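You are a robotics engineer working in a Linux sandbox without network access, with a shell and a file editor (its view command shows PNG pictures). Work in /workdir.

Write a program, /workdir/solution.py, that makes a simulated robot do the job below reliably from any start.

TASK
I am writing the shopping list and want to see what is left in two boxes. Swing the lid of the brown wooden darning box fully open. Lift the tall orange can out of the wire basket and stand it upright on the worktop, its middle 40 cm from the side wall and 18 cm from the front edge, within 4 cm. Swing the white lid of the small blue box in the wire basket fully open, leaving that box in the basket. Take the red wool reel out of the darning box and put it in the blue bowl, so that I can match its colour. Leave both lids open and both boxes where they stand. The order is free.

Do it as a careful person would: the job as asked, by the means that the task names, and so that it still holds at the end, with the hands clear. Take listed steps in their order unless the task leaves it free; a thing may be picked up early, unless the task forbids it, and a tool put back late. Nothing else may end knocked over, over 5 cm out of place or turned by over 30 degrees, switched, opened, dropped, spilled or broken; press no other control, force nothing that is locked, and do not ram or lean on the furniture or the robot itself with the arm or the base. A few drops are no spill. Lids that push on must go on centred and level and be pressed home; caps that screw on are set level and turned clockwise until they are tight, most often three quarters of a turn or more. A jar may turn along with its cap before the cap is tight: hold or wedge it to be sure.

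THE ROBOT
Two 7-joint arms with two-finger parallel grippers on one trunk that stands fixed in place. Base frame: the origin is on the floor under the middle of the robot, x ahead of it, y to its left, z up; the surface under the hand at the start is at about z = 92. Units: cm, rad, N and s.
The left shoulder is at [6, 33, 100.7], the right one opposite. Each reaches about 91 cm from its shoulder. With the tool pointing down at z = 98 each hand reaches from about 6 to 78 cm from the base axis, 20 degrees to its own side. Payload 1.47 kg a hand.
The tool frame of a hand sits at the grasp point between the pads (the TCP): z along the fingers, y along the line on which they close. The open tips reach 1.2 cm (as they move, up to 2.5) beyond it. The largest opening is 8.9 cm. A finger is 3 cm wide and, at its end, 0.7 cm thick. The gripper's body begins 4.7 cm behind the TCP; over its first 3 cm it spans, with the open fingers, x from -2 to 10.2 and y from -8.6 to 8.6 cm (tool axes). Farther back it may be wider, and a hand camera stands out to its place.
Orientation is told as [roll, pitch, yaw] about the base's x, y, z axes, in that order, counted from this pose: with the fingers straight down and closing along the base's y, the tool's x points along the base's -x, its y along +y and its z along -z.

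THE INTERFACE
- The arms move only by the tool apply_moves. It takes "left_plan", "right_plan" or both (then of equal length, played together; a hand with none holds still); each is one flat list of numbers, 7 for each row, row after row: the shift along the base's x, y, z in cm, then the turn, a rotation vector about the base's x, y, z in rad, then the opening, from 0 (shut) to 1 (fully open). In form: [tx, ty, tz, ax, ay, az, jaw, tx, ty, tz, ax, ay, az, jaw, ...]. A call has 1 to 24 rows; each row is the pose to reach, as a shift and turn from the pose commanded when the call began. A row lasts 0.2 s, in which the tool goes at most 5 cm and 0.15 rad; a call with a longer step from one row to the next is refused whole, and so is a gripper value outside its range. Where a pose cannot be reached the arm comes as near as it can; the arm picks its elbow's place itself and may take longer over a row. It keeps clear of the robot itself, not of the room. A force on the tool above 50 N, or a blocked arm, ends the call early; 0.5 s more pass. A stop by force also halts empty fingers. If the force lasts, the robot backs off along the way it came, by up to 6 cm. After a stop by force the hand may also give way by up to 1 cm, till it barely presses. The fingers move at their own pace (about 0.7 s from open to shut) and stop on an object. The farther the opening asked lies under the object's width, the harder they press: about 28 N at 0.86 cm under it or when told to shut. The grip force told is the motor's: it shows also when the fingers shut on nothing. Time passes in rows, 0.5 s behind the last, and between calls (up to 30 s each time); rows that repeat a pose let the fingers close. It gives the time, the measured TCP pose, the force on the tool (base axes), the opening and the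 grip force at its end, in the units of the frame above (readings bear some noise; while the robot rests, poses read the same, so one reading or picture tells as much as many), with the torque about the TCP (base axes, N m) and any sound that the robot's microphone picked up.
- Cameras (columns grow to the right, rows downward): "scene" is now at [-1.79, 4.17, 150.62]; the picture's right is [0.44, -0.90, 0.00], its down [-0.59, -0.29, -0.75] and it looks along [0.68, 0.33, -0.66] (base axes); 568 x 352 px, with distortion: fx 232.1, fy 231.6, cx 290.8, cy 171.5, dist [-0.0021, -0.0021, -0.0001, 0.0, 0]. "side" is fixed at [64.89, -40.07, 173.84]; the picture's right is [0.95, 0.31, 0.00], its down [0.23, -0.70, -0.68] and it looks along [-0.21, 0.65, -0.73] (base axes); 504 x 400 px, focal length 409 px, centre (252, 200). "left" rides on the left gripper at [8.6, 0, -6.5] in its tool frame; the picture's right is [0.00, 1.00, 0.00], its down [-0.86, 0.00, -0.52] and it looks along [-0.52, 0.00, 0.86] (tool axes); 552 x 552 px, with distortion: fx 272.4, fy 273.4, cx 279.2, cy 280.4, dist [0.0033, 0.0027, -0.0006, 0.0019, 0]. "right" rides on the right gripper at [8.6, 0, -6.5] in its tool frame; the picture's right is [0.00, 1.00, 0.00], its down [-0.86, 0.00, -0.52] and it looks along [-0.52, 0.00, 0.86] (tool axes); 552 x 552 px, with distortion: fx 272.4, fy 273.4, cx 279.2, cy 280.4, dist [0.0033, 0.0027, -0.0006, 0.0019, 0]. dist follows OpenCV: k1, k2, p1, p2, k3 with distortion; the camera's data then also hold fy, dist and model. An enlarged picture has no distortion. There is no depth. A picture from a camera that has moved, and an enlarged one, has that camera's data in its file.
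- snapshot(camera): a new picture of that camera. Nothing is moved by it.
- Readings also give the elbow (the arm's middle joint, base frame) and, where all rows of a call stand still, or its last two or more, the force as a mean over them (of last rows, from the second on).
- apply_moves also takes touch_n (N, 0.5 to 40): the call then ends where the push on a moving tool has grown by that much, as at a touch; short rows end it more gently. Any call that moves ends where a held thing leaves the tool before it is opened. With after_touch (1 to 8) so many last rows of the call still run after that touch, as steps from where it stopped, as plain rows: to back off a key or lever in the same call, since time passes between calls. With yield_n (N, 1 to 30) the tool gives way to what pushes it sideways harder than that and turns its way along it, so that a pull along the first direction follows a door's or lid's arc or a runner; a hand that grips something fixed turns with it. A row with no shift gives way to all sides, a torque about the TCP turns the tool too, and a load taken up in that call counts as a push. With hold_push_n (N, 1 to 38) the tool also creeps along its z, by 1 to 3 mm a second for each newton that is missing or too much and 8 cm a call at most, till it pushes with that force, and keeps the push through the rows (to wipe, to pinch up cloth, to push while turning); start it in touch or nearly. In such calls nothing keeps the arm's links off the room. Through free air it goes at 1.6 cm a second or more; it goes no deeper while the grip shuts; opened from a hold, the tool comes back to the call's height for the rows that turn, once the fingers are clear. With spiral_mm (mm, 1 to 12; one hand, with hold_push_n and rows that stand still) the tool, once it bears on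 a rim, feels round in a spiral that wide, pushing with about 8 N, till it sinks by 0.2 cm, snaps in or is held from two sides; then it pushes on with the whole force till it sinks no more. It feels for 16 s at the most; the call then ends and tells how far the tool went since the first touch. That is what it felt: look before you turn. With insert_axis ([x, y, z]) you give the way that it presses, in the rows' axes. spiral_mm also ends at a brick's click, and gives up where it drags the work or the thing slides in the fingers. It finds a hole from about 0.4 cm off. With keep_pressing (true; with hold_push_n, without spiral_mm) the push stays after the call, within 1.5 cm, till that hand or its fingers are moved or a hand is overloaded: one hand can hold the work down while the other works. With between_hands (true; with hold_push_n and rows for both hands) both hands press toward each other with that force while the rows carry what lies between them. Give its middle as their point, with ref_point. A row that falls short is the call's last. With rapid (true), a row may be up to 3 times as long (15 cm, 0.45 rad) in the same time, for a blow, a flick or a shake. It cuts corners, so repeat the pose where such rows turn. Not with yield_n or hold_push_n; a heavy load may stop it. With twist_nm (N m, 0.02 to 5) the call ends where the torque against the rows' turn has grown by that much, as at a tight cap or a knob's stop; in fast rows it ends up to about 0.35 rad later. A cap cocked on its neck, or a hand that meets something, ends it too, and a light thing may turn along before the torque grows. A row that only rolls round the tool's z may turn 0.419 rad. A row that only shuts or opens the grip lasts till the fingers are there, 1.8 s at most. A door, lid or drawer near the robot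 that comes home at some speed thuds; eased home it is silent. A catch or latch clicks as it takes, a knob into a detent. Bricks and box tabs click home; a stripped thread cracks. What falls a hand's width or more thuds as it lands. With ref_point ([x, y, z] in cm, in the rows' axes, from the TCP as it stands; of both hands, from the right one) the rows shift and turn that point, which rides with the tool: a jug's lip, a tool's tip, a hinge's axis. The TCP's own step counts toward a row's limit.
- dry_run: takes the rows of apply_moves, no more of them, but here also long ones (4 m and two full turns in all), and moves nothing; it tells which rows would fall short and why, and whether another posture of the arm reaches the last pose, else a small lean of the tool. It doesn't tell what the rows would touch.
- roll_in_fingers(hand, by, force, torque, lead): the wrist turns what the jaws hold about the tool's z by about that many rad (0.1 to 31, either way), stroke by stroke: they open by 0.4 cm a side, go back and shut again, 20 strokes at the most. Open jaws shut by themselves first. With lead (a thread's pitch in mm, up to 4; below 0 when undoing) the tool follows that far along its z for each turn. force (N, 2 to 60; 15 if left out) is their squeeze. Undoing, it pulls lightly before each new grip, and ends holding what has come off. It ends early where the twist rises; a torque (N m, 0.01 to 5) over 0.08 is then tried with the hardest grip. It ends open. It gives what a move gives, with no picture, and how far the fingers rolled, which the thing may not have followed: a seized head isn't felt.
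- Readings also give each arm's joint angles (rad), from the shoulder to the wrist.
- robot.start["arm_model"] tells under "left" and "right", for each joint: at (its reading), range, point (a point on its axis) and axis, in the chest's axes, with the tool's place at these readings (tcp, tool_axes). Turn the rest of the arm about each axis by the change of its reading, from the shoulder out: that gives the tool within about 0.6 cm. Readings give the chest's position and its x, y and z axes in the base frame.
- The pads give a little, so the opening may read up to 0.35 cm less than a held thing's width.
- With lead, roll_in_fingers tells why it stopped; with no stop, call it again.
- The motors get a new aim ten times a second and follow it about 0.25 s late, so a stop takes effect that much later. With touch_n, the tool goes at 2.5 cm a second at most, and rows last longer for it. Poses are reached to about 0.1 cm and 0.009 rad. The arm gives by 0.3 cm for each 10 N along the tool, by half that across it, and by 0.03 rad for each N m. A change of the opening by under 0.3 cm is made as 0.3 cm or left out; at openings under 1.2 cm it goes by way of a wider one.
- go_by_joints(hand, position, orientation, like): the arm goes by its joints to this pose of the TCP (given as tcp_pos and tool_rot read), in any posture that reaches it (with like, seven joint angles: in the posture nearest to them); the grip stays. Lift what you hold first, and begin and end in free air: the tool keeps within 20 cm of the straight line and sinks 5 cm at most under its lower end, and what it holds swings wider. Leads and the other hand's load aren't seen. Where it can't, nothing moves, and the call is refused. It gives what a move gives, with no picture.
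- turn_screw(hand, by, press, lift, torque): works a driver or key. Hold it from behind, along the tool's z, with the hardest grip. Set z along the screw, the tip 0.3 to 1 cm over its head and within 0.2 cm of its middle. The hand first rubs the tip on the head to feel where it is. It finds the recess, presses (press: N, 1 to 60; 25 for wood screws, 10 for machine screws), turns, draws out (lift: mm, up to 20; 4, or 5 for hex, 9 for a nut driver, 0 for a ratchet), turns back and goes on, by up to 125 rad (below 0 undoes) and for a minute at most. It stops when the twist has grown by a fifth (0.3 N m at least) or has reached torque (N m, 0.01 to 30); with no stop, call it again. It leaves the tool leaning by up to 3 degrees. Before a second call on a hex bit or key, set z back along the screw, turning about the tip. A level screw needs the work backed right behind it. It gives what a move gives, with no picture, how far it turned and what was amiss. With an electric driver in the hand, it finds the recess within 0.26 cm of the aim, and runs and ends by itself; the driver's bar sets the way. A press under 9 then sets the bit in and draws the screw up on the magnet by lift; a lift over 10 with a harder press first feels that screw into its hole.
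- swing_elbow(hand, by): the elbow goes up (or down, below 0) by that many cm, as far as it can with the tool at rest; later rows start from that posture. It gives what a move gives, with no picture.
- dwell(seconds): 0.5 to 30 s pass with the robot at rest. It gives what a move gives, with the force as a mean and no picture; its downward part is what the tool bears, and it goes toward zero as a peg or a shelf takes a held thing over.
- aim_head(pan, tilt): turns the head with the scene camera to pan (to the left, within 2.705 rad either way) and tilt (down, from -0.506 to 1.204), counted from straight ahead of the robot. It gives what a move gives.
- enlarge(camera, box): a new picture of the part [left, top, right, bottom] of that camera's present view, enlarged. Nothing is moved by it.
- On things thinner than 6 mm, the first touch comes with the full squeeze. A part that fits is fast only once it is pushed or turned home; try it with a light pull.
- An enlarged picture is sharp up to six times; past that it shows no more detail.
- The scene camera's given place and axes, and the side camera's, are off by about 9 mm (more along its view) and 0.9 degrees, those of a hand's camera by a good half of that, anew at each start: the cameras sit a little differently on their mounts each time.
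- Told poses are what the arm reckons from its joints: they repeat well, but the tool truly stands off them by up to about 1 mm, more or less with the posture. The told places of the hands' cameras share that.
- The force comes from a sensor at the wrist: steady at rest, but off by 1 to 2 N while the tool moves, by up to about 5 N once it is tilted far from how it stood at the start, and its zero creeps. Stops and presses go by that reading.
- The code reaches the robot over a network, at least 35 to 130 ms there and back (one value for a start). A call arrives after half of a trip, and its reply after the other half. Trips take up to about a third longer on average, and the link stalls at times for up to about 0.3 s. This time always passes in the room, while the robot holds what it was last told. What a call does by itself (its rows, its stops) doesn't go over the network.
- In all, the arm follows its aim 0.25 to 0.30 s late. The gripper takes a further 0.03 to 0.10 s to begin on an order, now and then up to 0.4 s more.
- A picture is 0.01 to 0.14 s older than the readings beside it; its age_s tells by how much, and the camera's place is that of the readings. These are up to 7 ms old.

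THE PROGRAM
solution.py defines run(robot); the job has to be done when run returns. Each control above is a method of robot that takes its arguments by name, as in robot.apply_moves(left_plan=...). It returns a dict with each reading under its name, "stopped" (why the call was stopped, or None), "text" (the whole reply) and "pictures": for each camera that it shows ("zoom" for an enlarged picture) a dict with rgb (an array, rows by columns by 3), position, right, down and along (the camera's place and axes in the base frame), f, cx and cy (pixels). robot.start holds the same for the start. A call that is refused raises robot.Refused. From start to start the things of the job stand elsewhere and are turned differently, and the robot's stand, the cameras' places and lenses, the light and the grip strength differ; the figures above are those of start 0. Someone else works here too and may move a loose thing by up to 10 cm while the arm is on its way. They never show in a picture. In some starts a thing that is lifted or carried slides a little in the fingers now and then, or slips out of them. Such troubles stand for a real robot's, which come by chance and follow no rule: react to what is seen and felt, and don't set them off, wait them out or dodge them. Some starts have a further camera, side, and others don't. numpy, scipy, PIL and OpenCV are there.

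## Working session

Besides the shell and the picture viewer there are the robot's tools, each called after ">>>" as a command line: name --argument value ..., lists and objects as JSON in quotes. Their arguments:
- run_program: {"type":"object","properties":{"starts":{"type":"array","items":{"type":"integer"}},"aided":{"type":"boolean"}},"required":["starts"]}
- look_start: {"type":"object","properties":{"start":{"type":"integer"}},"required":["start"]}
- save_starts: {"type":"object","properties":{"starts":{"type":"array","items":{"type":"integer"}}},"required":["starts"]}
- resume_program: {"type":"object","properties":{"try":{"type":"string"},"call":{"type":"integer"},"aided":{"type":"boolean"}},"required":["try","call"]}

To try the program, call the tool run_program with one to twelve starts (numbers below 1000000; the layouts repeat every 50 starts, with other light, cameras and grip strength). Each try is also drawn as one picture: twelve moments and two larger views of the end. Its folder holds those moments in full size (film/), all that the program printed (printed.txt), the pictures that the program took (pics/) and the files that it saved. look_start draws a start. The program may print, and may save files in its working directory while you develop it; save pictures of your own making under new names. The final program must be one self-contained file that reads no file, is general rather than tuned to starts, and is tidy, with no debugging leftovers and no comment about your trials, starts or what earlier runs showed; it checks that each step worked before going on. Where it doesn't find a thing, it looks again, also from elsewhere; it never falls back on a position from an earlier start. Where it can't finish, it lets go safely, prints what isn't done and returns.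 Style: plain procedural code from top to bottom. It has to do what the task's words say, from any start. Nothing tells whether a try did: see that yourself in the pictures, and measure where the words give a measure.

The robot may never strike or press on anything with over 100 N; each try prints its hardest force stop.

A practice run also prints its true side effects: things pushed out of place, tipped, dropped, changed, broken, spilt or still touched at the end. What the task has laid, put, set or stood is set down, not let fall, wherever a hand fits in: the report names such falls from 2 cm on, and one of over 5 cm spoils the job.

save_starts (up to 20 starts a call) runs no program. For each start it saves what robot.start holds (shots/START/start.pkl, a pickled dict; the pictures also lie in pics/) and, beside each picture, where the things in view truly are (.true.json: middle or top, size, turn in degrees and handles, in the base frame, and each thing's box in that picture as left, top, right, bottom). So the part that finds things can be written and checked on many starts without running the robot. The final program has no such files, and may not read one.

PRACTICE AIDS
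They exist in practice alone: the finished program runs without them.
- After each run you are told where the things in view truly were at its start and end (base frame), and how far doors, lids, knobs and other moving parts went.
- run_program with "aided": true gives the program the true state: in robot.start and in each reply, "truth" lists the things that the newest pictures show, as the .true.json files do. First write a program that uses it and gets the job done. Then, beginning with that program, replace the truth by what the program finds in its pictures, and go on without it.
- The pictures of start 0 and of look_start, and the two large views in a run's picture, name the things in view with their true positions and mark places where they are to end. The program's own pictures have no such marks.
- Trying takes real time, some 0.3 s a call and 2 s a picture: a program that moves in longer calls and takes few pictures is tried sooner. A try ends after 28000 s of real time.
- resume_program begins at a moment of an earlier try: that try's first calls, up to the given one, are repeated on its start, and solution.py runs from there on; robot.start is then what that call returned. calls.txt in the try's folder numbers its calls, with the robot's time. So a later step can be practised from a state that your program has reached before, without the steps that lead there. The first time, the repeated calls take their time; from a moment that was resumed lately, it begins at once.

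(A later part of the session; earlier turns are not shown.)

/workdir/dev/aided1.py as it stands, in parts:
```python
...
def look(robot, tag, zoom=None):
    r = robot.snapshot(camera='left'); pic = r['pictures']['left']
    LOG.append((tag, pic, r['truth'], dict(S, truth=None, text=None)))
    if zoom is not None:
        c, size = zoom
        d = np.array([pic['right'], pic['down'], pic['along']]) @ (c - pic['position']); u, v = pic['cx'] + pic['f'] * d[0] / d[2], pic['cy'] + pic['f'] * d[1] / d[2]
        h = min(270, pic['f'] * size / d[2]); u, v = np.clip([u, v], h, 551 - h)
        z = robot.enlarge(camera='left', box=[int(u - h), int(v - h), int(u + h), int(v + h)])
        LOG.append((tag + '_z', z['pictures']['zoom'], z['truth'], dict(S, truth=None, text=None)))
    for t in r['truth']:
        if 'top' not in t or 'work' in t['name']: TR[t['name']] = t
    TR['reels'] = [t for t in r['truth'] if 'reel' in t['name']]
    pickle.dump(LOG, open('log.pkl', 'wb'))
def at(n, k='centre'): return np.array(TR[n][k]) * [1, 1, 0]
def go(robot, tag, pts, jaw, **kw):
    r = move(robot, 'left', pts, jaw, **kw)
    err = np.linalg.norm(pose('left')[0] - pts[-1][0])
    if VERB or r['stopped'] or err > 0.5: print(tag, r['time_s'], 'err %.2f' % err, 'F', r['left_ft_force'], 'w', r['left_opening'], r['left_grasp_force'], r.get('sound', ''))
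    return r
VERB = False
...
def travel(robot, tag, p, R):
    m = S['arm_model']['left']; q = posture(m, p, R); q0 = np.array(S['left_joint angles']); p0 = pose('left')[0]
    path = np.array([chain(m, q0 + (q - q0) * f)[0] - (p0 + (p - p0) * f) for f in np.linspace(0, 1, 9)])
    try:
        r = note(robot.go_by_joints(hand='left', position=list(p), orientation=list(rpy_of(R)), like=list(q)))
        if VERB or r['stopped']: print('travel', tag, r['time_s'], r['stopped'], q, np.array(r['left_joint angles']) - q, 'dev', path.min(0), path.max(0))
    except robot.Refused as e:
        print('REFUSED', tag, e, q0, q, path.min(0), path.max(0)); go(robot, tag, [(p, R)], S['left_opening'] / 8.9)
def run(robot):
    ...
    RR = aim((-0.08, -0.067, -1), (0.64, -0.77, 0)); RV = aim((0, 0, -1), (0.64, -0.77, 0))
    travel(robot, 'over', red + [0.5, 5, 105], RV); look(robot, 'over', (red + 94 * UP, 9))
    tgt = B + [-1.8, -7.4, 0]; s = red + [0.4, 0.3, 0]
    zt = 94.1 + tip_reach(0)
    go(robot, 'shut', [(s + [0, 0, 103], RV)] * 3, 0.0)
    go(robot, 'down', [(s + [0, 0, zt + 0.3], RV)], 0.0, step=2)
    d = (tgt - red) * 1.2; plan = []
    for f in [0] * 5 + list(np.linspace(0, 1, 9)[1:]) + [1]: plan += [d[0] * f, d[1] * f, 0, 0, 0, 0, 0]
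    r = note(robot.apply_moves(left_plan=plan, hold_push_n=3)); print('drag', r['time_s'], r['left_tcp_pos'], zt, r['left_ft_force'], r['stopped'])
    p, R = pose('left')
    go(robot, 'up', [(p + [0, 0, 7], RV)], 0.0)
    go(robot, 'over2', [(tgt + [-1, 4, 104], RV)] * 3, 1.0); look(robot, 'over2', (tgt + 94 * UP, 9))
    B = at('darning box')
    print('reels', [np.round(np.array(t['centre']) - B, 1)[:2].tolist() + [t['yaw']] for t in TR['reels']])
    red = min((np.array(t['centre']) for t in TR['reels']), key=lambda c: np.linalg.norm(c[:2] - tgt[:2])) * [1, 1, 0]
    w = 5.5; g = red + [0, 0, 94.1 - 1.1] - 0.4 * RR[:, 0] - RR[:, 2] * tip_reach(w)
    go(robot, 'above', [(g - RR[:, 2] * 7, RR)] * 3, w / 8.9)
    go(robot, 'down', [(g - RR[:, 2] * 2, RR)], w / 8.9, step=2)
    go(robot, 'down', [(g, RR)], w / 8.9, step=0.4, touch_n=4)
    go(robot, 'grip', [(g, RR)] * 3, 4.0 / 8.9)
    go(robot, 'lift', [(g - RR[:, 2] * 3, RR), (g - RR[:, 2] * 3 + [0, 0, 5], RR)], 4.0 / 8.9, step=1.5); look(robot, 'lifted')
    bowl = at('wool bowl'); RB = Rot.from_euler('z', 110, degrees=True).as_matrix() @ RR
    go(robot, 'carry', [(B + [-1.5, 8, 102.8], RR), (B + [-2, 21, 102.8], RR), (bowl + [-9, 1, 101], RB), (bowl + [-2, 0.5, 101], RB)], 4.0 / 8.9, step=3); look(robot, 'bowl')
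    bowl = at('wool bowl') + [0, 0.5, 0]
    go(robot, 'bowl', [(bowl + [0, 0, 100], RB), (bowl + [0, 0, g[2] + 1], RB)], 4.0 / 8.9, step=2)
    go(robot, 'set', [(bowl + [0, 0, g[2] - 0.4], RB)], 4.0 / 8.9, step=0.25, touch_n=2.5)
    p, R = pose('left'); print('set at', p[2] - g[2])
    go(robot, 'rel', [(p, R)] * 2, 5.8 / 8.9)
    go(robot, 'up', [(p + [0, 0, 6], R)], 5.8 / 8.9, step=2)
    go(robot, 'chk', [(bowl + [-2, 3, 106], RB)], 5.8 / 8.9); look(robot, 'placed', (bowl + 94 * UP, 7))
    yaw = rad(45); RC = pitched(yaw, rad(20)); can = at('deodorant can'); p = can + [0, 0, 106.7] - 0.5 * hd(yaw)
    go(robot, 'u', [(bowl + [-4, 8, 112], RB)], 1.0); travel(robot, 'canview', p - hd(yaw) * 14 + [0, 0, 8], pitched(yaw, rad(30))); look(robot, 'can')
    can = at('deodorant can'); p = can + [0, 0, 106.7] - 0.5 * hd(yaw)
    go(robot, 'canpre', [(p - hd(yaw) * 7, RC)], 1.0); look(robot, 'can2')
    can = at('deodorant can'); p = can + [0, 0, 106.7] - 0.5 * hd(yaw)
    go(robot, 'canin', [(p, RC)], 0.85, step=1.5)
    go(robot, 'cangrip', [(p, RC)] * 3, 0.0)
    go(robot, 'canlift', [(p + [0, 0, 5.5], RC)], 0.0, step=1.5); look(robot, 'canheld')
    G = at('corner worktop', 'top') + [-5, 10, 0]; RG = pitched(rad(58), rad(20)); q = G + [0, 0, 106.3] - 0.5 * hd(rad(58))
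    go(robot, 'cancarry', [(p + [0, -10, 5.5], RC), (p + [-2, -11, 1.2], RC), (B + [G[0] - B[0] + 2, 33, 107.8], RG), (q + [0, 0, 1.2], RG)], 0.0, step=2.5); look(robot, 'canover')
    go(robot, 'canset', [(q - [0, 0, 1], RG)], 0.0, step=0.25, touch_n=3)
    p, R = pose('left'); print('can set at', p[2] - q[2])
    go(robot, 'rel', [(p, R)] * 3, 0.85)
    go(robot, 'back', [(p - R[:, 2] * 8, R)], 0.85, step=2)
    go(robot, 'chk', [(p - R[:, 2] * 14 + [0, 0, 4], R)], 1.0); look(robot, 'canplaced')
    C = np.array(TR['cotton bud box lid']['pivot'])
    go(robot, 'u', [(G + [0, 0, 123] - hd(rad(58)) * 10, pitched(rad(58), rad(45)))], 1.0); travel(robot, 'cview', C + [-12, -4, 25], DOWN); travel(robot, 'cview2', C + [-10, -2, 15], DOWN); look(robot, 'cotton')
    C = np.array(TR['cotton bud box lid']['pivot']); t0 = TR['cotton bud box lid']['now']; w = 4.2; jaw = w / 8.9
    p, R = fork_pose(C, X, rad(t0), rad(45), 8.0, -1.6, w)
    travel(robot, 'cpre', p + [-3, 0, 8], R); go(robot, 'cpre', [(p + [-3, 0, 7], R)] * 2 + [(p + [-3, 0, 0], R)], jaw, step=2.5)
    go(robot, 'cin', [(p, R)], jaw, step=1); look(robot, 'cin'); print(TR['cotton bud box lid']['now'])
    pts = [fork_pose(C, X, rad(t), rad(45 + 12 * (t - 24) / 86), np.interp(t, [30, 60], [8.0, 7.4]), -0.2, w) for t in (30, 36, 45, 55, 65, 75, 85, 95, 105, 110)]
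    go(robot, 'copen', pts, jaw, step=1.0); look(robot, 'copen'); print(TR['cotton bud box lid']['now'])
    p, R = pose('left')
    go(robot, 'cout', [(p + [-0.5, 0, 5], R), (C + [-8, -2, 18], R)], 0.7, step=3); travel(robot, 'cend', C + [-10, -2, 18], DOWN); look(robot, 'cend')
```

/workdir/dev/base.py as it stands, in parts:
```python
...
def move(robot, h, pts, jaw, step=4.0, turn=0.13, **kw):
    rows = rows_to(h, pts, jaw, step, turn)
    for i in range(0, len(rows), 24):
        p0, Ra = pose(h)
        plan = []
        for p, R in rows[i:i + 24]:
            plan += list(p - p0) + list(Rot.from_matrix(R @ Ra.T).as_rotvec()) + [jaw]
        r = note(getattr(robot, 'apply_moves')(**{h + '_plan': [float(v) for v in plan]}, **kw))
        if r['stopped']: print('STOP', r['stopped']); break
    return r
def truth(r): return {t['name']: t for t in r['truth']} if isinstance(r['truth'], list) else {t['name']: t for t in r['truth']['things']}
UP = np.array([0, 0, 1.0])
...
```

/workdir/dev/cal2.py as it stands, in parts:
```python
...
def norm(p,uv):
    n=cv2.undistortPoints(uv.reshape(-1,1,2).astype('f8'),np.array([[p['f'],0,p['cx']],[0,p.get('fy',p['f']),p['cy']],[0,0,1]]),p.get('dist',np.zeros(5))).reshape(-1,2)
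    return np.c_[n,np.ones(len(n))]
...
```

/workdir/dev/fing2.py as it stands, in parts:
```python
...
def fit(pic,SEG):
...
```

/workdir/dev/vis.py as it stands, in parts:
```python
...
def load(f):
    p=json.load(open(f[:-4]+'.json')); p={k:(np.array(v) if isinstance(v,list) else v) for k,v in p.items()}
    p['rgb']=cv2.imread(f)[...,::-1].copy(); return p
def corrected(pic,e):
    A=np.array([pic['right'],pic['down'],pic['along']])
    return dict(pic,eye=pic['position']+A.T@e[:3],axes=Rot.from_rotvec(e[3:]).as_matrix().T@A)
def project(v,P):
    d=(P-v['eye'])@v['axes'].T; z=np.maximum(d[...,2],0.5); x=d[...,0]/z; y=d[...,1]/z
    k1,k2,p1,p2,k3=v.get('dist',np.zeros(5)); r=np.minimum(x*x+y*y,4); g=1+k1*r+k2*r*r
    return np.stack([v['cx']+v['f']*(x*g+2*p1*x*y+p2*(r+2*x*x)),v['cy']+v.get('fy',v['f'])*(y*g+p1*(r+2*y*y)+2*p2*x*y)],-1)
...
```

>>> run_program --starts '[20]' --aided true

```text
start 20: the program ran to its end; ended at 104 s after 72 calls; force stops 0; side effects: none; picture: runs/013_start20/film.png
truly, at the start (base frame, cm): darning box lid middle [35.9, 3.0, 99.4], turned to -0.0 degrees (shut 0.0, open 105.0); deodorant can middle [63.9, 47.1, 102.5], turned -40.0 degrees; corner worktop top [45.0, 15.0, 92.0], turned -90.0 degrees; cotton bud box lid middle [56.4, 53.9, 99.9], turned to 24.3 degrees (shut 0.0, open 110.0); wool bowl top [50.3, 23.0, 92.5], turned -90.0 degrees; darning box middle [36.3, 3.0, 95.5], turned -90.0 degrees; wool bowl middle [50.3, 23.0, 94.0], turned -90.0 degrees; deodorant can button middle [63.9, 47.1, 113.4], slid to -0.0 (shut 0.0, open 0.3)
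truly, at the end (base frame, cm): darning box lid middle [46.2, 3.0, 106.7], turned to 105.0 degrees (shut 0.0, open 105.0); deodorant can middle [40.0, 25.0, 102.1], turned -22.0 degrees; corner worktop top [45.0, 15.0, 92.0], turned -90.0 degrees; cotton bud box lid middle [62.7, 53.9, 101.8], turned to 104.6 degrees (shut 0.0, open 110.0); darning wool reel middle [50.7, 23.7, 93.3], turned -104.0 degrees; wool bowl top [50.3, 23.0, 92.5], turned -90.0 degrees; cotton bud box middle [56.2, 53.9, 94.8], turned -90.0 degrees; air freshener can button middle [68.8, 46.9, 103.4], slid to -0.0 (shut 0.0, open 0.3); wire basket middle [60.8, 52.8, 94.3], turned -90.0 degrees; air freshener can middle [68.8, 46.9, 97.5], turned -40.0 degrees; deodorant can button middle [40.0, 25.0, 113.0], slid to -0.0 (shut 0.0, open 0.3); wool bowl middle [50.3, 23.0, 94.0], turned -90.0 degrees; darning wool reel middle [39.6, -5.5, 93.3], turned -140.0 degrees; darning wool reel middle [33.3, 0.1, 93.3], turned -19.0 degrees; darning wool reel middle [39.7, 0.4, 93.3], turned -14.0 degrees; darning box middle [36.5, 3.0, 95.5], turned -90.0 degrees
truly, parts that move: darning box lid turns from 0 (shut) to 105 (open) degrees: -0 at the start, -0 to 105 on the way, 105 at the end; cotton bud box lid turns from 0 (shut) to 110 (open) degrees: 24.3 at the start, 22.8 to 104.6 on the way, 104.6 at the end; deodorant can button slides from 0 (shut) to 3 (open) mm: -0 at the start, -0 to -0 on the way, -0 at the end; air freshener can button slides from 0 (shut) to 3 (open) mm: -0 at the start, -0 to -0 on the way, -0 at the end; hand soap bottle pump slides from 0 (shut) to 13 (open) mm: -0 at the start, -0 to -0 on the way, -0 at the end
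6 err 0.10 F [0.5, 0.3, 0.2] w 5.47 0.1 
down 41.9 err 0.06 F [0.5, 0.1, 0.2] w 5.47 0.1 
down 43.7 err 0.09 F [0.7, -0.3, 0.1] w 5.47 0.1 
grip 44.9 err 0.08 F [0.3, 0.0, 0.1] w 4.86 19.7 
lift 46.8 err 0.09 F [0.4, 0.0, -0.1] w 4.86 19.6 
carry 54.0 err 0.04 F [0.1, -0.3, -0.2] w 4.86 19.1 
bowl 55.6 err 0.08 F [0.0, -0.4, 0.0] w 4.86 19.8 
STOP stopped in row 6 (left hand): the force on the tool changed by as much as was asked; the commanded pose now lies on the row's line, as far along as the tool got
set 57.4 err 0.42 F [0.1, 0.0, 0.1] w 4.86 19.8 
set at 0.01596081660868265
rel 58.6 err 0.01 F [0.0, -0.2, -0.4] w 5.85 0.0 
up 60.1 err 0.06 F [0.2, -0.3, -0.4] w 5.85 0.0 
chk 61.1 err 0.09 F [-0.2, -0.2, -0.8] w 5.85 0.0 
u 62.6 err 0.13 F [0.3, -0.2, -0.3] w 8.89 0.1 
travel canview 64.8 None [ 0.22 -0.42  0.    2.29 -1.13  0.94  1.56] [-0.03  0.    0.02 -0.    0.01 -0.01 -0.01] dev [-0.51 -0.03 -1.78] [ 0.    4.17 -0.  ]
canpre 66.1 err 0.12 F [-2.4, -0.6, -3.3] w 8.89 0.0 
canin 68.0 err 0.08 F [-2.4, -0.3, -3.3] w 7.6 0.0 
cangrip 69.8 err 0.11 F [-2.3, -0.3, -3.6] w 4.45 21.7 
canlift 71.2 err 0.12 F [-2.6, -0.4, -4.9] w 4.41 20.7 
cancarry 76.0 err 0.14 F [-2.7, 0.5, -4.4] w 4.41 20.3 
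STOP stopped in row 7 (left hand): the force on the tool changed by as much as was asked; the commanded pose now lies on the row's line, as far along as the tool got
canset 78.2 err 1.01 F [-2.7, 0.4, -3.2] w 4.41 20.7 
can set at 0.010000000000005116
rel 79.6 err 0.00 F [-2.4, 0.2, -3.1] w 7.6 0.1 
back 81.0 err 0.07 F [-2.6, -0.2, -3.4] w 7.6 0.0 
chk 82.3 err 0.04 F [-2.4, 0.5, -3.5] w 8.89 0.0 
u 83.9 err 0.09 F [-1.8, 0.3, -2.2] w 8.89 0.1 
travel cview 87.2 None [-0.5  -0.39  0.    1.88  0.27  1.17 -0.54] [ 0.03  0.   -0.02 -0.01 -0.01  0.    0.01] dev [-0.   -4.77 -3.94] [ 3.46  0.02 -0.  ]
travel cview2 88.4 None [-0.5  -0.35  0.    2.13  0.32  0.9  -0.64] [ 0.01  0.   -0.01 -0.   -0.01  0.    0.01] dev [-0.   -0.01  0.  ] [0.41 0.04 0.1 ]
travel cpre 91.6 None [-0.57 -0.44  0.    2.36  0.69  0.64 -2.58] [ 0.05 -0.   -0.04  0.01 -0.03 -0.01  0.02] dev [-0.   -0.49 -0.  ] [0.44 0.01 0.13]
cpre 93.3 err 0.04 F [-1.6, -1.5, -2.1] w 4.14 0.0 
cin 94.7 err 0.11 F [-1.6, -1.5, -2.1] w 4.14 0.1 
22.8
copen 99.4 err 0.10 F [-1.6, -1.0, -1.4] w 4.14 0.2 
104.6
cout 101.5 err 0.06 F [-1.3, -0.9, -1.5] w 6.16 0.1 
travel cend 104.1 None [-0.51 -0.34  0.    2.04  0.31  0.98 -0.62] [-0.02  0.    0.02 -0.    0.01  0.   -0.  ] dev [-0.   -0.03  0.  ] [ 0.02 -0.01  0.01]
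```

```bash
cd /workdir; head -24 runs/013_start20/printed.txt | cut -c1-200; cat > dev/logs.py <<'E'
from vis import *
import fing2
SEG=np.load('/workdir/dev/seg2.npy')
def views(run):
    L=pickle.load(open(f'/workdir/runs/{run}/log.pkl','rb'))
    E=[fing2.fit(p,SEG)[0] for tag,p,T,S in L if tag in('survey','lid','top','cotton')]
    e=np.median(E,0)
    return {tag:(corrected(p,e),T,S) for tag,p,T,S in L}
def draw(v,curves,k=2,g=0.7):
    im=cv2.resize((255*(v['rgb'][...,::-1]/255.)**g).astype('u1'),None,fx=k,fy=k,interpolation=cv2.INTER_CUBIC)
    for c in curves:
        uv=(project(v,np.array(c,float))+0.5)*k-0.5
        cv2.polylines(im,[np.round(uv*16).astype('i4')],True,(0,255,0),1,cv2.LINE_AA,4)
    return im
E
cd dev; cat > t2.py <<'E'
from logs import *
V=views('013_start20'); ims=[]
for tag in ('can','can2','cotton','cin','copen','cend'):
    v,T,S=V[tag]; t={x['name']:x for x in T}; l=t['cotton bud box lid']; C=np.array(l['pivot']); a=np.radians(l['now'])
    ax=np.array(l['axis']); back=np.cross(ax,[0,0,1]); d=-np.cos(a)*back+np.sin(a)*np.array([0,0,1]); n=np.cross(ax,d); print(tag,l)
    cur=[[C+d*r+ax*s+n*h for r,s in ((-.2,-6.7),(9.4,-6.7),(9.4,6.7),(-.2,6.7))] for h in (0,1)]
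    im=draw(v,cur,3); u=project(v,C+d*4.5)*3; x,y=np.clip(u.astype(int),[310,310],[1656-310]*2); ims.append(im[y-310:y+310,x-310:x+310])
cv2.imwrite('m.png',np.vstack([np.hstack(ims[:3]),np.hstack(ims[3:])]))
E
python3 t2.py
```

```text
travel survey 6.4 None [ 0.12 -0.55  0.    1.78 -0.06  1.37  0.11] [-0.  0.  0. -0. -0.  0.  0.] dev [-1.68 -3.35 -0.02] [0.   0.03 0.59]
travel lidview 8.8 None [ 1.15 -0.5   0.    2.09 -0.5   1.33  1.22] [ 0.05 -0.   -0.03 -0.   -0.02  0.01  0.01] dev [-0.02 -1.18 -0.52] [3.14 0.08 0.07]
travel pre 11.2 None [ 1.35 -0.71  0.    2.44 -0.71  1.3  -0.07] [-0.05 -0.    0.04  0.    0.02 -0.02 -0.02] dev [-0.19 -0.01 -0.02] [0.02 0.06 0.06]
pre 13.1 err 0.09 F [-1.4, -1.0, -2.5] w 4.14 0.0 
in 14.1 err 0.05 F [-1.7, -1.6, -2.1] w 4.14 0.1 
open 19.4 err 0.07 F [-3.0, -0.6, -1.8] w 4.22 0.8 
out 21.0 err 0.09 F [-1.1, -1.2, -1.9] w 6.19 0.0 
travel top 23.8 None [ 1.17 -0.52  0.    2.19 -0.52  1.28  1.27] [-0.07 -0.    0.05  0.    0.03 -0.02 -0.02] dev [-0.08 -0.37  0.  ] [0.01 0.   0.15]
top 24.6 err 0.09 F [-1.5, -1.1, -1.6] w 8.89 0.0 
travel obl 26.5 None [ 0.75 -0.46  0.    2.23  0.04  1.19  2.01] [-0.04 -0.    0.03 -0.    0.02  0.   -0.02] dev [-0.17 -0.   -0.81] [0.03 0.31 0.01]
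travel over 29.9 None [ 0.88 -0.16  0.    1.97  0.    1.33  0.  ] [-0.  0.  0.  0. -0.  0.  0.] dev [-0.06 -0.05 -0.  ] [0.09 0.02 0.28]
shut 31.6 err 0.03 F [0.1, 0.1, -0.4] w 0.0 18.0 
down 33.0 err 0.02 F [0.0, 0.0, -0.6] w 0.0 18.3 
drag 36.5 [35.43, -3.94, 96.47] 96.52751324272911 [-1.4, -0.7, 2.7] None
up 37.6 err 0.16 F [0.1, -0.1, 0.0] w 0.0 18.1 
over2 38.9 err 0.06 F [0.0, -0.1, -0.1] w 8.89 0.1 
reels [[-2.3, -7.8, 147.0], [-3.2, -2.9, -19.0], [3.2, -2.6, -14.0], [-3.2, 2.6, 58.0], [3.1, -8.5, -140.0], [3.1, 2.6, -122.0], [-3.4, 8.4, -123.0], [3.2, 8.3, -41.0]]
above 40.6 err 0.10 F [0.5, 0.3, 0.2] w 5.47 0.1 
down 41.9 err 0.06 F [0.5, 0.1, 0.2] w 5.47 0.1 
down 43.7 err 0.09 F [0.7, -0.3, 0.1] w 5.47 0.1 
grip 44.9 err 0.08 F [0.3, 0.0, 0.1] w 4.86 19.7 
lift 46.8 err 0.09 F [0.4, 0.0, -0.1] w 4.86 19.6 
carry 54.0 err 0.04 F [0.1, -0.3, -0.2] w 4.86 19.1 
bowl 55.6 err 0.08 F [0.0, -0.4, 0.0] w 4.86 19.8 
can {'name': 'cotton bud box lid', 'centre': [56.4, 53.9, 99.9], 'handles': [[52.0, 53.8, 101.8]], 'moves': 'turns', 'axis': [-0.02, 1.0, 0.0], 'pivot': [60.4, 54.0, 97.4], 'now': 24.3, 'shut_open': [0.0, 110.0]}
can2 {'name': 'cotton bud box lid', 'centre': [56.4, 53.9, 99.9], 'handles': [[52.0, 53.8, 101.8]], 'moves': 'turns', 'axis': [-0.02, 1.0, 0.0], 'pivot': [60.4, 54.0, 97.4], 'now': 24.3, 'shut_open': [0.0, 110.0]}
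cotton {'name': 'cotton bud box lid', 'centre': [56.4, 53.9, 99.9], 'handles': [[52.0, 53.8, 101.8]], 'moves': 'turns', 'axis': [-0.02, 1.0, 0.0], 'pivot': [60.4, 54.0, 97.4], 'now': 24.3, 'shut_open': [0.0, 110.0]}
cin {'name': 'cotton bud box lid', 'centre': [56.4, 53.9, 99.8], 'handles': [[51.9, 53.8, 101.6]], 'moves': 'turns', 'axis': [-0.02, 1.0, 0.0], 'pivot': [60.4, 54.0, 97.4], 'now': 22.8, 'shut_open': [0.0, 110.0]}
copen {'name': 'cotton bud box lid', 'centre': [62.7, 53.9, 101.8], 'handles': [[63.9, 53.9, 106.4]], 'moves': 'turns', 'axis': [0.0, 1.0, 0.0], 'pivot': [60.9, 53.9, 97.4], 'now': 104.6, 'shut_open': [0.0, 110.0]}
cend {'name': 'cotton bud box lid', 'centre': [62.7, 53.9, 101.8], 'handles': [[63.9, 53.9, 106.4]], 'moves': 'turns', 'axis': [0.0, 1.0, 0.0], 'pivot': [60.9, 53.9, 97.4], 'now': 104.6, 'shut_open': [0.0, 110.0]}
```

View /workdir/dev/m.png

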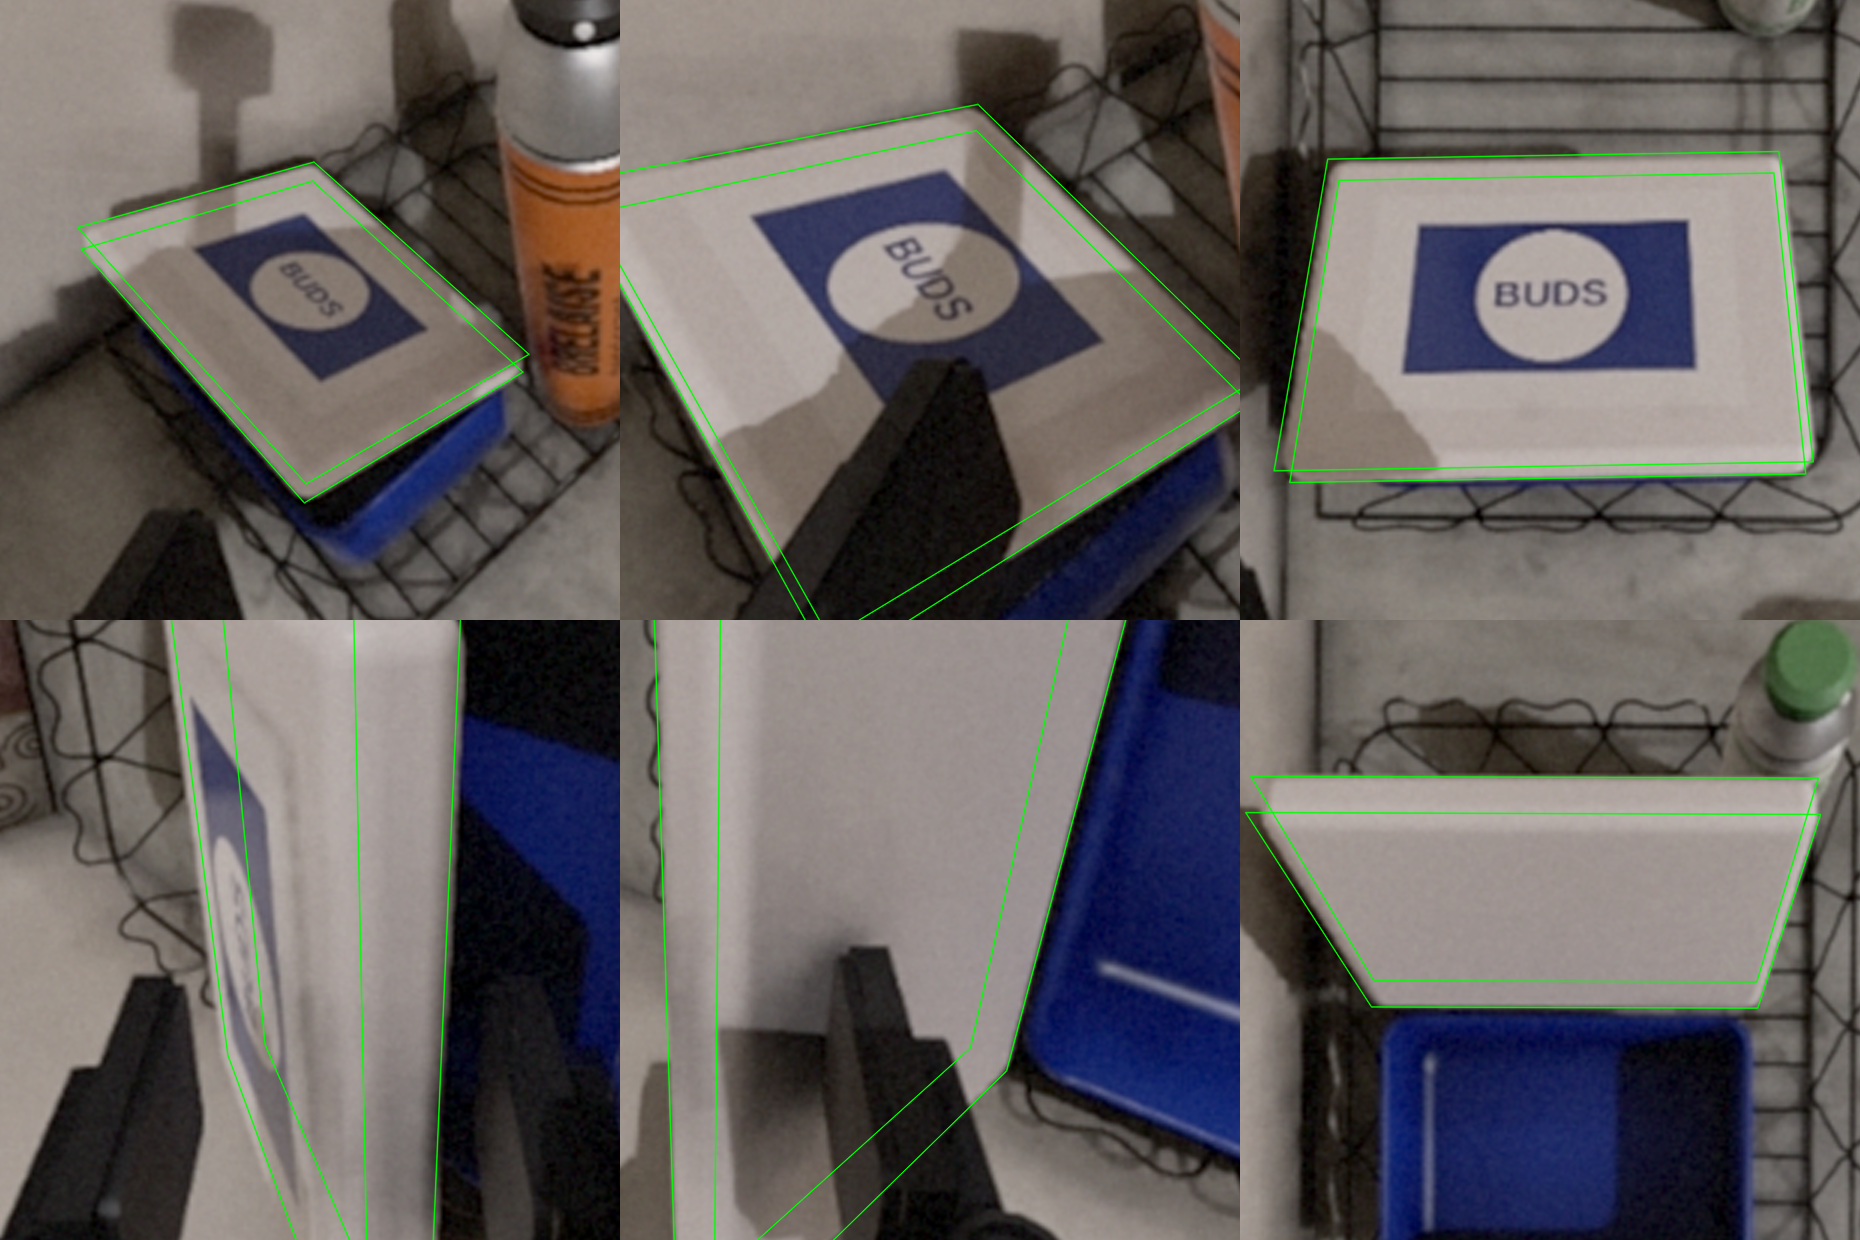

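```bash
cd /workdir; python3 - <<'E'
s=open('dev/aided1.py').read()
s=s.replace("travel(robot, 'cpre', p + [-3, 0, 8], R); go(robot, 'cpre', [(p + [-3, 0, 7], R)] * 2 + [(p + [-3, 0, 0], R)], jaw, step=2.5)","travel(robot, 'cpre', p - 8 * R[:, 2] + [0, 0, 3], R); go(robot, 'cpre', [(p - 7 * R[:, 2], R)] * 3 + [(p - 3 * R[:, 2], R)], jaw, step=2.5)")
s=s.replace("; look(robot, 'cin'); print(TR['cotton bud box lid']['now'])","").replace("; look(robot, 'copen'); print(TR['cotton bud box lid']['now'])","")
s=s.replace("[8.0, 7.4]","[8.0, 7.9]").replace("95, 105, 110)]","95, 105, 112, 116)]")
s=s.replace("""    for t in r['truth']:
""","""    for t in r['truth']:
        o = TR.get(t['name'], {})
        if 'centre' in o and 'centre' in t and 'reel' not in t['name'] and 'lid' not in t['name'] and 'button' not in t['name'] and not ('can' in tag and 'can' in t['name'] and tag not in ('can', 'can2')) and np.linalg.norm(np.subtract(o['centre'], t['centre'])) > 1: print('MOVED', tag, t['name'], o['centre'], t['centre'])
""")
s=s.replace("print('drag', r['time_s'], r['left_tcp_pos'], zt, r['left_ft_force'], r['stopped'])","")
s=s.replace("print('reels', [np.round(np.array(t['centre']) - B, 1)[:2].tolist() + [t['yaw']] for t in TR['reels']])","print('reel', min([np.round(np.array(t['centre']) - B, 1)[:2].tolist() for t in TR['reels']], key=sum))")
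s=s.replace("print('set at', p[2] - g[2])","print('set at %.2f' % (p[2] - g[2]), S['left_opening'])").replace("print('can set at', p[2] - q[2])","print('can set at %.2f' % (p[2] - q[2]), S['left_opening'])")
s=s.replace("if VERB or r['stopped'] or err > 0.5: print","if VERB or ((r['stopped'] or err > 0.5) and 'set' not in tag): print")
s=s.replace("        if r['stopped']: print('STOP'","        if r['stopped']: print('STOP'")
open('dev/aided1.py','w').write(s)
b=open('dev/base.py').read()
b=b.replace("if r['stopped']: print('STOP', r['stopped']); break","if r['stopped']:\n            if 'as much as was asked' not in r['stopped']: print('STOP', r['stopped'][:110])\n            break")
open('dev/base.py','w').write(b)
E
cat dev/base.py dev/aided1.py > solution.py
```

```text
(no output)
```

>>> run_program --starts '[1,9,13,19,30,46,4,8]' --aided true

```text
start 1: the program ran to its end; ended at 103 s after 70 calls; force stops 0; side effects: none; picture: runs/014_start1/film.png
truly, at the start (base frame, cm): darning box lid middle [48.5, 13.0, 99.4], turned to -0.0 degrees (shut 0.0, open 105.0); deodorant can middle [76.5, 57.1, 102.5], turned -40.0 degrees; corner worktop top [55.0, 25.0, 92.0], turned -90.0 degrees; cotton bud box lid middle [69.0, 63.9, 99.9], turned to 24.3 degrees (shut 0.0, open 110.0); wool bowl top [62.9, 33.0, 92.5], turned -90.0 degrees; darning box middle [48.9, 13.0, 95.5], turned -90.0 degrees; wool bowl middle [62.9, 33.0, 94.0], turned -90.0 degrees
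truly, at the end (base frame, cm): darning box lid middle [58.9, 12.9, 106.7], turned to 105.0 degrees (shut 0.0, open 105.0); deodorant can middle [50.0, 35.0, 102.1], turned -23.0 degrees; corner worktop top [55.0, 25.0, 92.0], turned -90.0 degrees; cotton bud box lid middle [75.7, 64.0, 101.6], turned to 110.0 degrees (shut 0.0, open 110.0); darning wool reel middle [63.2, 33.7, 93.3], turned -104.0 degrees; wool bowl top [62.9, 33.0, 92.5], turned -90.0 degrees; cotton bud box middle [68.7, 64.0, 94.8], turned -90.0 degrees; air freshener can button middle [81.4, 56.9, 103.4], slid to -0.0 (shut 0.0, open 0.3); wire basket middle [73.4, 62.8, 94.3], turned -90.0 degrees; air freshener can middle [81.4, 56.9, 97.5], turned -40.0 degrees; deodorant can button middle [50.0, 35.0, 113.0], slid to -0.0 (shut 0.0, open 0.3); wool bowl middle [62.9, 33.0, 94.0], turned -90.0 degrees
truly, parts that move: darning box lid turns from 0 (shut) to 105 (open) degrees: -0 at the start, -0 to 105 on the way, 105 at the end; cotton bud box lid turns from 0 (shut) to 110 (open) degrees: 24.3 at the start, 24.3 to 110 on the way, 110 at the end; hand soap bottle pump slides from 0 (shut) to 13 (open) mm: -0 at the start, -0 to -0 on the way, -0 at the end; deodorant can button slides from 0 (shut) to 3 (open) mm: -0 at the start, -0 to -0 on the way, -0 at the end; air freshener can button slides from 0 (shut) to 3 (open) mm: -0 at the start, -0 to -0 on the way, -0 at the end
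reel [-2.2, -7.8]
set at 0.07 4.88
can set at 0.09 4.4
cout 100.6 err 11.94 F [0.3, -0.1, 0.0] w 6.24 0.1

start 9: the program crashed; ended at 6 s after 3 calls; force stops 0; side effects: none; picture: runs/014_start9/film.png
truly, at the start (base frame, cm): darning box lid middle [56.6, 0.8, 99.4], turned to -0.0 degrees (shut 0.0, open 105.0); deodorant can middle [84.6, 44.9, 102.5], turned -40.0 degrees; corner worktop top [55.0, 20.0, 92.0], turned -90.0 degrees; cotton bud box lid middle [77.1, 51.7, 99.9], turned to 24.3 degrees (shut 0.0, open 110.0); wool bowl top [71.0, 20.8, 92.5], turned -90.0 degrees; darning box middle [57.0, 0.8, 95.5], turned -90.0 degrees
truly, at the end (base frame, cm): darning box lid middle [56.6, 0.8, 99.4], turned to -0.0 degrees (shut 0.0, open 105.0); deodorant can middle [84.6, 44.9, 102.5], turned -40.0 degrees; corner worktop top [55.0, 20.0, 92.0], turned -90.0 degrees; cotton bud box lid middle [77.1, 51.7, 99.9], turned to 24.3 degrees (shut 0.0, open 110.0); wool bowl top [71.0, 20.8, 92.5], turned -90.0 degrees
truly, parts that move: darning box lid turns from 0 (shut) to 105 (open) degrees: -0 at the start, -0 to -0 on the way, -0 at the end; cotton bud box lid turns from 0 (shut) to 110 (open) degrees: 24.3 at the start, 24.3 to 24.3 on the way, 24.3 at the end
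Traceback (most recent call last):
  File "solution.py", line 116, in run
    B = at('darning box')
  File "solution.py", line 78, in at
    def at(n, k='centre'): return np.array(TR[n][k]) * [1, 1, 0]
                                           ~~^^^
KeyError: 'darning box'

start 13: the program ran to its end; ended at 105 s after 70 calls; force stops 0; side effects: none; picture: runs/014_start13/film.png
truly, at the start (base frame, cm): darning box lid middle [46.6, 9.4, 99.4], turned to -0.0 degrees (shut 0.0, open 105.0); deodorant can middle [74.6, 53.5, 102.5], turned -40.0 degrees; corner worktop top [45.0, 25.0, 92.0], turned -90.0 degrees; cotton bud box lid middle [67.1, 60.3, 99.9], turned to 24.3 degrees (shut 0.0, open 110.0); wool bowl top [61.0, 29.4, 92.5], turned -90.0 degrees; darning box middle [47.0, 9.4, 95.5], turned -90.0 degrees
truly, at the end (base frame, cm): darning box lid middle [57.0, 9.4, 106.7], turned to 105.0 degrees (shut 0.0, open 105.0); deodorant can middle [41.6, 38.8, 102.1], turned -14.0 degrees; corner worktop top [45.0, 25.0, 92.0], turned -90.0 degrees; cotton bud box lid middle [73.8, 60.3, 101.6], turned to 110.0 degrees (shut 0.0, open 110.0); darning wool reel middle [61.4, 30.3, 93.3], turned -105.0 degrees; wool bowl top [61.0, 29.4, 92.5], turned -90.0 degrees; cotton bud box middle [66.9, 60.2, 94.8], turned -90.0 degrees; air freshener can button middle [79.5, 53.3, 103.4], slid to -0.0 (shut 0.0, open 0.3); wire basket middle [71.5, 59.2, 94.3], turned -90.0 degrees; air freshener can middle [79.5, 53.3, 97.5], turned -40.0 degrees; deodorant can button middle [41.6, 38.8, 113.0], slid to -0.0 (shut 0.0, open 0.3); wool bowl middle [61.0, 29.4, 94.0], turned -90.0 degrees
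truly, parts that move: darning box lid turns from 0 (shut) to 105 (open) degrees: -0 at the start, -0 to 105 on the way, 105 at the end; cotton bud box lid turns from 0 (shut) to 110 (open) degrees: 24.3 at the start, 24.3 to 110 on the way, 110 at the end; deodorant can button slides from 0 (shut) to 3 (open) mm: -0 at the start, -0 to -0 on the way, -0 at the end; hand soap bottle pump slides from 0 (shut) to 13 (open) mm: -0 at the start, -0 to -0 on the way, -0 at the end; air freshener can button slides from 0 (shut) to 3 (open) mm: -0 at the start, -0 to -0 on the way, -0 at the end
reel [-2.1, -7.7]
set at 0.28 4.8
can set at 1.26 4.4

start 19: the program ran to its end; ended at 99 s after 70 calls; force stops 0; side effects: none; picture: runs/014_start19/film.png
truly, at the start (base frame, cm): darning box lid middle [42.6, 13.0, 99.4], turned to -0.0 degrees (shut 0.0, open 105.0); deodorant can middle [70.6, 57.1, 102.5], turned -40.0 degrees; corner worktop top [45.0, 25.0, 92.0], turned -90.0 degrees; cotton bud box lid middle [63.1, 63.9, 99.9], turned to 24.3 degrees (shut 0.0, open 110.0); wool bowl top [57.0, 33.0, 92.5], turned -90.0 degrees; darning box middle [43.0, 13.0, 95.5], turned -90.0 degrees
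truly, at the end (base frame, cm): darning box lid middle [53.0, 12.9, 106.7], turned to 105.0 degrees (shut 0.0, open 105.0); deodorant can middle [39.9, 35.1, 102.1], turned -26.0 degrees; corner worktop top [45.0, 25.0, 92.0], turned -90.0 degrees; cotton bud box lid middle [69.8, 63.9, 101.6], turned to 110.0 degrees (shut 0.0, open 110.0); darning wool reel middle [57.4, 33.8, 93.3], turned -104.0 degrees; wool bowl top [57.0, 33.0, 92.5], turned -90.0 degrees; cotton bud box middle [62.8, 63.9, 94.8], turned -90.0 degrees; air freshener can button middle [75.5, 56.9, 103.4], slid to -0.0 (shut 0.0, open 0.3); wire basket middle [67.5, 62.8, 94.3], turned -90.0 degrees; air freshener can middle [75.5, 56.9, 97.5], turned -40.0 degrees; deodorant can button middle [39.9, 35.1, 113.0], slid to -0.0 (shut 0.0, open 0.3); wool bowl middle [57.0, 33.0, 94.0], turned -90.0 degrees
truly, parts that move: darning box lid turns from 0 (shut) to 105 (open) degrees: -0 at the start, -0 to 105 on the way, 105 at the end; cotton bud box lid turns from 0 (shut) to 110 (open) degrees: 24.3 at the start, 24.3 to 110 on the way, 110 at the end; deodorant can button slides from 0 (shut) to 3 (open) mm: -0 at the start, -0 to -0 on the way, -0 at the end; hand soap bottle pump slides from 0 (shut) to 13 (open) mm: -0 at the start, -0 to -0 on the way, -0 at the end; air freshener can button slides from 0 (shut) to 3 (open) mm: -0 at the start, -0 to -0 on the way, -0 at the end
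reel [-2.2, -7.8]
set at -0.02 4.88
can set at 0.00 4.45

start 30: the program crashed; ended at 6 s after 3 calls; force stops 0; side effects: none; picture: runs/014_start30/film.png
truly, at the start (base frame, cm): darning box lid middle [56.6, -1.7, 99.4], turned to -0.0 degrees (shut 0.0, open 105.0); deodorant can middle [84.6, 42.4, 102.5], turned -40.0 degrees; corner worktop top [55.0, 20.0, 92.0], turned -90.0 degrees; cotton bud box lid middle [77.1, 49.2, 99.9], turned to 24.3 degrees (shut 0.0, open 110.0); wool bowl top [71.0, 18.3, 92.5], turned -90.0 degrees; darning box middle [57.0, -1.7, 95.5], turned -90.0 degrees
truly, at the end (base frame, cm): darning box lid middle [56.6, -1.7, 99.4], turned to -0.0 degrees (shut 0.0, open 105.0); deodorant can middle [84.6, 42.4, 102.5], turned -40.0 degrees; corner worktop top [55.0, 20.0, 92.0], turned -90.0 degrees; cotton bud box lid middle [77.1, 49.2, 99.9], turned to 24.3 degrees (shut 0.0, open 110.0); wool bowl top [71.0, 18.3, 92.5], turned -90.0 degrees
truly, parts that move: darning box lid turns from 0 (shut) to 105 (open) degrees: -0 at the start, -0 to -0 on the way, -0 at the end; cotton bud box lid turns from 0 (shut) to 110 (open) degrees: 24.3 at the start, 24.3 to 24.3 on the way, 24.3 at the end
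Traceback (most recent call last):
  File "solution.py", line 116, in run
    B = at('darning box')
  File "solution.py", line 78, in at
    def at(n, k='centre'): return np.array(TR[n][k]) * [1, 1, 0]
                                           ~~^^^
KeyError: 'darning box'

start 46: the program ran to its end; ended at 110 s after 70 calls; force stops 0; side effects: none; picture: runs/014_start46/film.png
truly, at the start (base frame, cm): darning box lid middle [56.6, 7.8, 99.4], turned to -0.0 degrees (shut 0.0, open 105.0); deodorant can middle [84.6, 51.9, 102.5], turned -40.0 degrees; corner worktop top [55.0, 25.0, 92.0], turned -90.0 degrees; cotton bud box lid middle [77.1, 58.7, 99.9], turned to 24.3 degrees (shut 0.0, open 110.0); wool bowl top [71.0, 27.8, 92.5], turned -90.0 degrees; darning box middle [57.0, 7.8, 95.5], turned -90.0 degrees
truly, at the end (base frame, cm): darning box lid middle [67.0, 7.7, 106.7], turned to 105.0 degrees (shut 0.0, open 105.0); deodorant can middle [50.0, 35.1, 102.1], turned -27.0 degrees; corner worktop top [55.0, 25.0, 92.0], turned -90.0 degrees; cotton bud box lid middle [82.2, 58.7, 102.1], turned to 91.0 degrees (shut 0.0, open 110.0); darning wool reel middle [71.4, 28.6, 93.3], turned -104.0 degrees; wool bowl top [71.0, 27.8, 92.5], turned -90.0 degrees; cotton bud box middle [76.7, 58.7, 94.8], turned -90.0 degrees; air freshener can button middle [89.5, 51.7, 103.4], slid to -0.0 (shut 0.0, open 0.3); wire basket middle [81.5, 57.6, 94.3], turned -90.0 degrees; air freshener can middle [89.5, 51.7, 97.5], turned -40.0 degrees; deodorant can button middle [50.0, 35.1, 113.0], slid to -0.0 (shut 0.0, open 0.3); wool bowl middle [71.0, 27.8, 94.0], turned -90.0 degrees
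truly, parts that move: darning box lid turns from 0 (shut) to 105 (open) degrees: -0 at the start, -0 to 105 on the way, 105 at the end; cotton bud box lid turns from 0 (shut) to 110 (open) degrees: 24.3 at the start, 24.3 to 91 on the way, 91 at the end; hand soap bottle pump slides from 0 (shut) to 13 (open) mm: -0 at the start, -0 to -0 on the way, -0 at the end; tap lever turns from 0 (shut) to 28 (open) degrees: -0 at the start, -0 to -0 on the way, -0 at the end; deodorant can button slides from 0 (shut) to 3 (open) mm: -0 at the start, -0 to -0 on the way, -0 at the end; air freshener can button slides from 0 (shut) to 3 (open) mm: -0 at the start, -0 to -0 on the way, -0 at the end
reel [-2.2, -7.8]
set at -0.00 4.88
can set at -0.04 4.45
copen 105.9 err 3.10 F [-0.1, 0.2, 0.2] w 4.25 0.1 
cout 107.1 err 10.80 F [0.2, 0.1, -0.3] w 6.24 0.0

start 4: the program crashed; ended at 5 s after 3 calls; force stops 0; side effects: none; picture: runs/014_start4/film.png
truly, at the start (base frame, cm): darning box lid middle [51.6, 0.1, 99.4], turned to -0.0 degrees (shut 0.0, open 105.0); deodorant can middle [79.6, 44.2, 102.5], turned -40.0 degrees; corner worktop top [50.0, 20.0, 92.0], turned -90.0 degrees; cotton bud box lid middle [72.1, 51.0, 99.9], turned to 24.3 degrees (shut 0.0, open 110.0); wool bowl top [66.0, 20.1, 92.5], turned -90.0 degrees; darning box middle [52.0, 0.1, 95.5], turned -90.0 degrees
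truly, at the end (base frame, cm): darning box lid middle [51.6, 0.1, 99.4], turned to -0.0 degrees (shut 0.0, open 105.0); deodorant can middle [79.6, 44.2, 102.5], turned -40.0 degrees; corner worktop top [50.0, 20.0, 92.0], turned -90.0 degrees; cotton bud box lid middle [72.1, 51.0, 99.9], turned to 24.3 degrees (shut 0.0, open 110.0); wool bowl top [66.0, 20.1, 92.5], turned -90.0 degrees; deodorant can button middle [79.6, 44.2, 113.4], slid to -0.0 (shut 0.0, open 0.3); wool bowl middle [66.0, 20.1, 94.0], turned -90.0 degrees
truly, parts that move: darning box lid turns from 0 (shut) to 105 (open) degrees: -0 at the start, -0 to -0 on the way, -0 at the end; cotton bud box lid turns from 0 (shut) to 110 (open) degrees: 24.3 at the start, 24.3 to 24.3 on the way, 24.3 at the end; deodorant can button slides from 0 (shut) to 3 (open) mm: -0 at the start, -0 to -0 on the way, -0 at the end
Traceback (most recent call last):
  File "solution.py", line 116, in run
    B = at('darning box')
  File "solution.py", line 78, in at
    def at(n, k='centre'): return np.array(TR[n][k]) * [1, 1, 0]
                                           ~~^^^
KeyError: 'darning box'

start 8: the program ran to its end; ended at 104 s after 70 calls; force stops 0; side effects: none; picture: runs/014_start8/film.png
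truly, at the start (base frame, cm): darning box lid middle [37.0, 3.0, 99.4], turned to -0.0 degrees (shut 0.0, open 105.0); deodorant can middle [65.0, 47.1, 102.5], turned -40.0 degrees; corner worktop top [45.0, 15.0, 92.0], turned -90.0 degrees; cotton bud box lid middle [57.5, 53.9, 99.9], turned to 24.3 degrees (shut 0.0, open 110.0); wool bowl top [51.4, 23.0, 92.5], turned -90.0 degrees; darning box middle [37.4, 3.0, 95.5], turned -90.0 degrees; deodorant can button middle [65.0, 47.1, 113.4], slid to -0.0 (shut 0.0, open 0.3); wool bowl middle [51.4, 23.0, 94.0], turned -90.0 degrees
truly, at the end (base frame, cm): darning box lid middle [47.3, 3.0, 106.7], turned to 105.0 degrees (shut 0.0, open 105.0); deodorant can middle [40.0, 25.2, 102.1], turned -27.0 degrees; corner worktop top [45.0, 15.0, 92.0], turned -90.0 degrees; cotton bud box lid middle [64.1, 54.0, 101.6], turned to 110.0 degrees (shut 0.0, open 110.0); darning wool reel middle [51.8, 23.8, 93.3], turned -104.0 degrees; wool bowl top [51.4, 23.0, 92.5], turned -90.0 degrees; cotton bud box middle [57.2, 53.9, 94.8], turned -90.0 degrees; air freshener can button middle [69.9, 46.9, 103.4], slid to -0.0 (shut 0.0, open 0.3); wire basket middle [61.9, 52.8, 94.3], turned -90.0 degrees; air freshener can middle [69.9, 46.9, 97.5], turned -40.0 degrees; deodorant can button middle [40.0, 25.2, 113.0], slid to -0.0 (shut 0.0, open 0.3); wool bowl middle [51.4, 23.0, 94.0], turned -90.0 degrees; darning wool reel middle [40.7, -5.5, 93.3], turned -140.0 degrees; darning wool reel middle [34.4, 0.1, 93.3], turned -19.0 degrees; darning wool reel middle [40.8, 0.4, 93.3], turned -14.0 degrees; darning box middle [37.6, 3.0, 95.5], turned -90.0 degrees
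truly, parts that move: darning box lid turns from 0 (shut) to 105 (open) degrees: -0 at the start, -0 to 105 on the way, 105 at the end; cotton bud box lid turns from 0 (shut) to 110 (open) degrees: 24.3 at the start, 24.3 to 110 on the way, 110 at the end; deodorant can button slides from 0 (shut) to 3 (open) mm: -0 at the start, -0 to -0 on the way, -0 at the end; air freshener can button slides from 0 (shut) to 3 (open) mm: -0 at the start, -0 to -0 on the way, -0 at the end; hand soap bottle pump slides from 0 (shut) to 13 (open) mm: -0 at the start, -0 to -0 on the way, -0 at the end
reel [-2.4, -7.9]
set at 0.04 4.88
can set at 0.03 4.44
```

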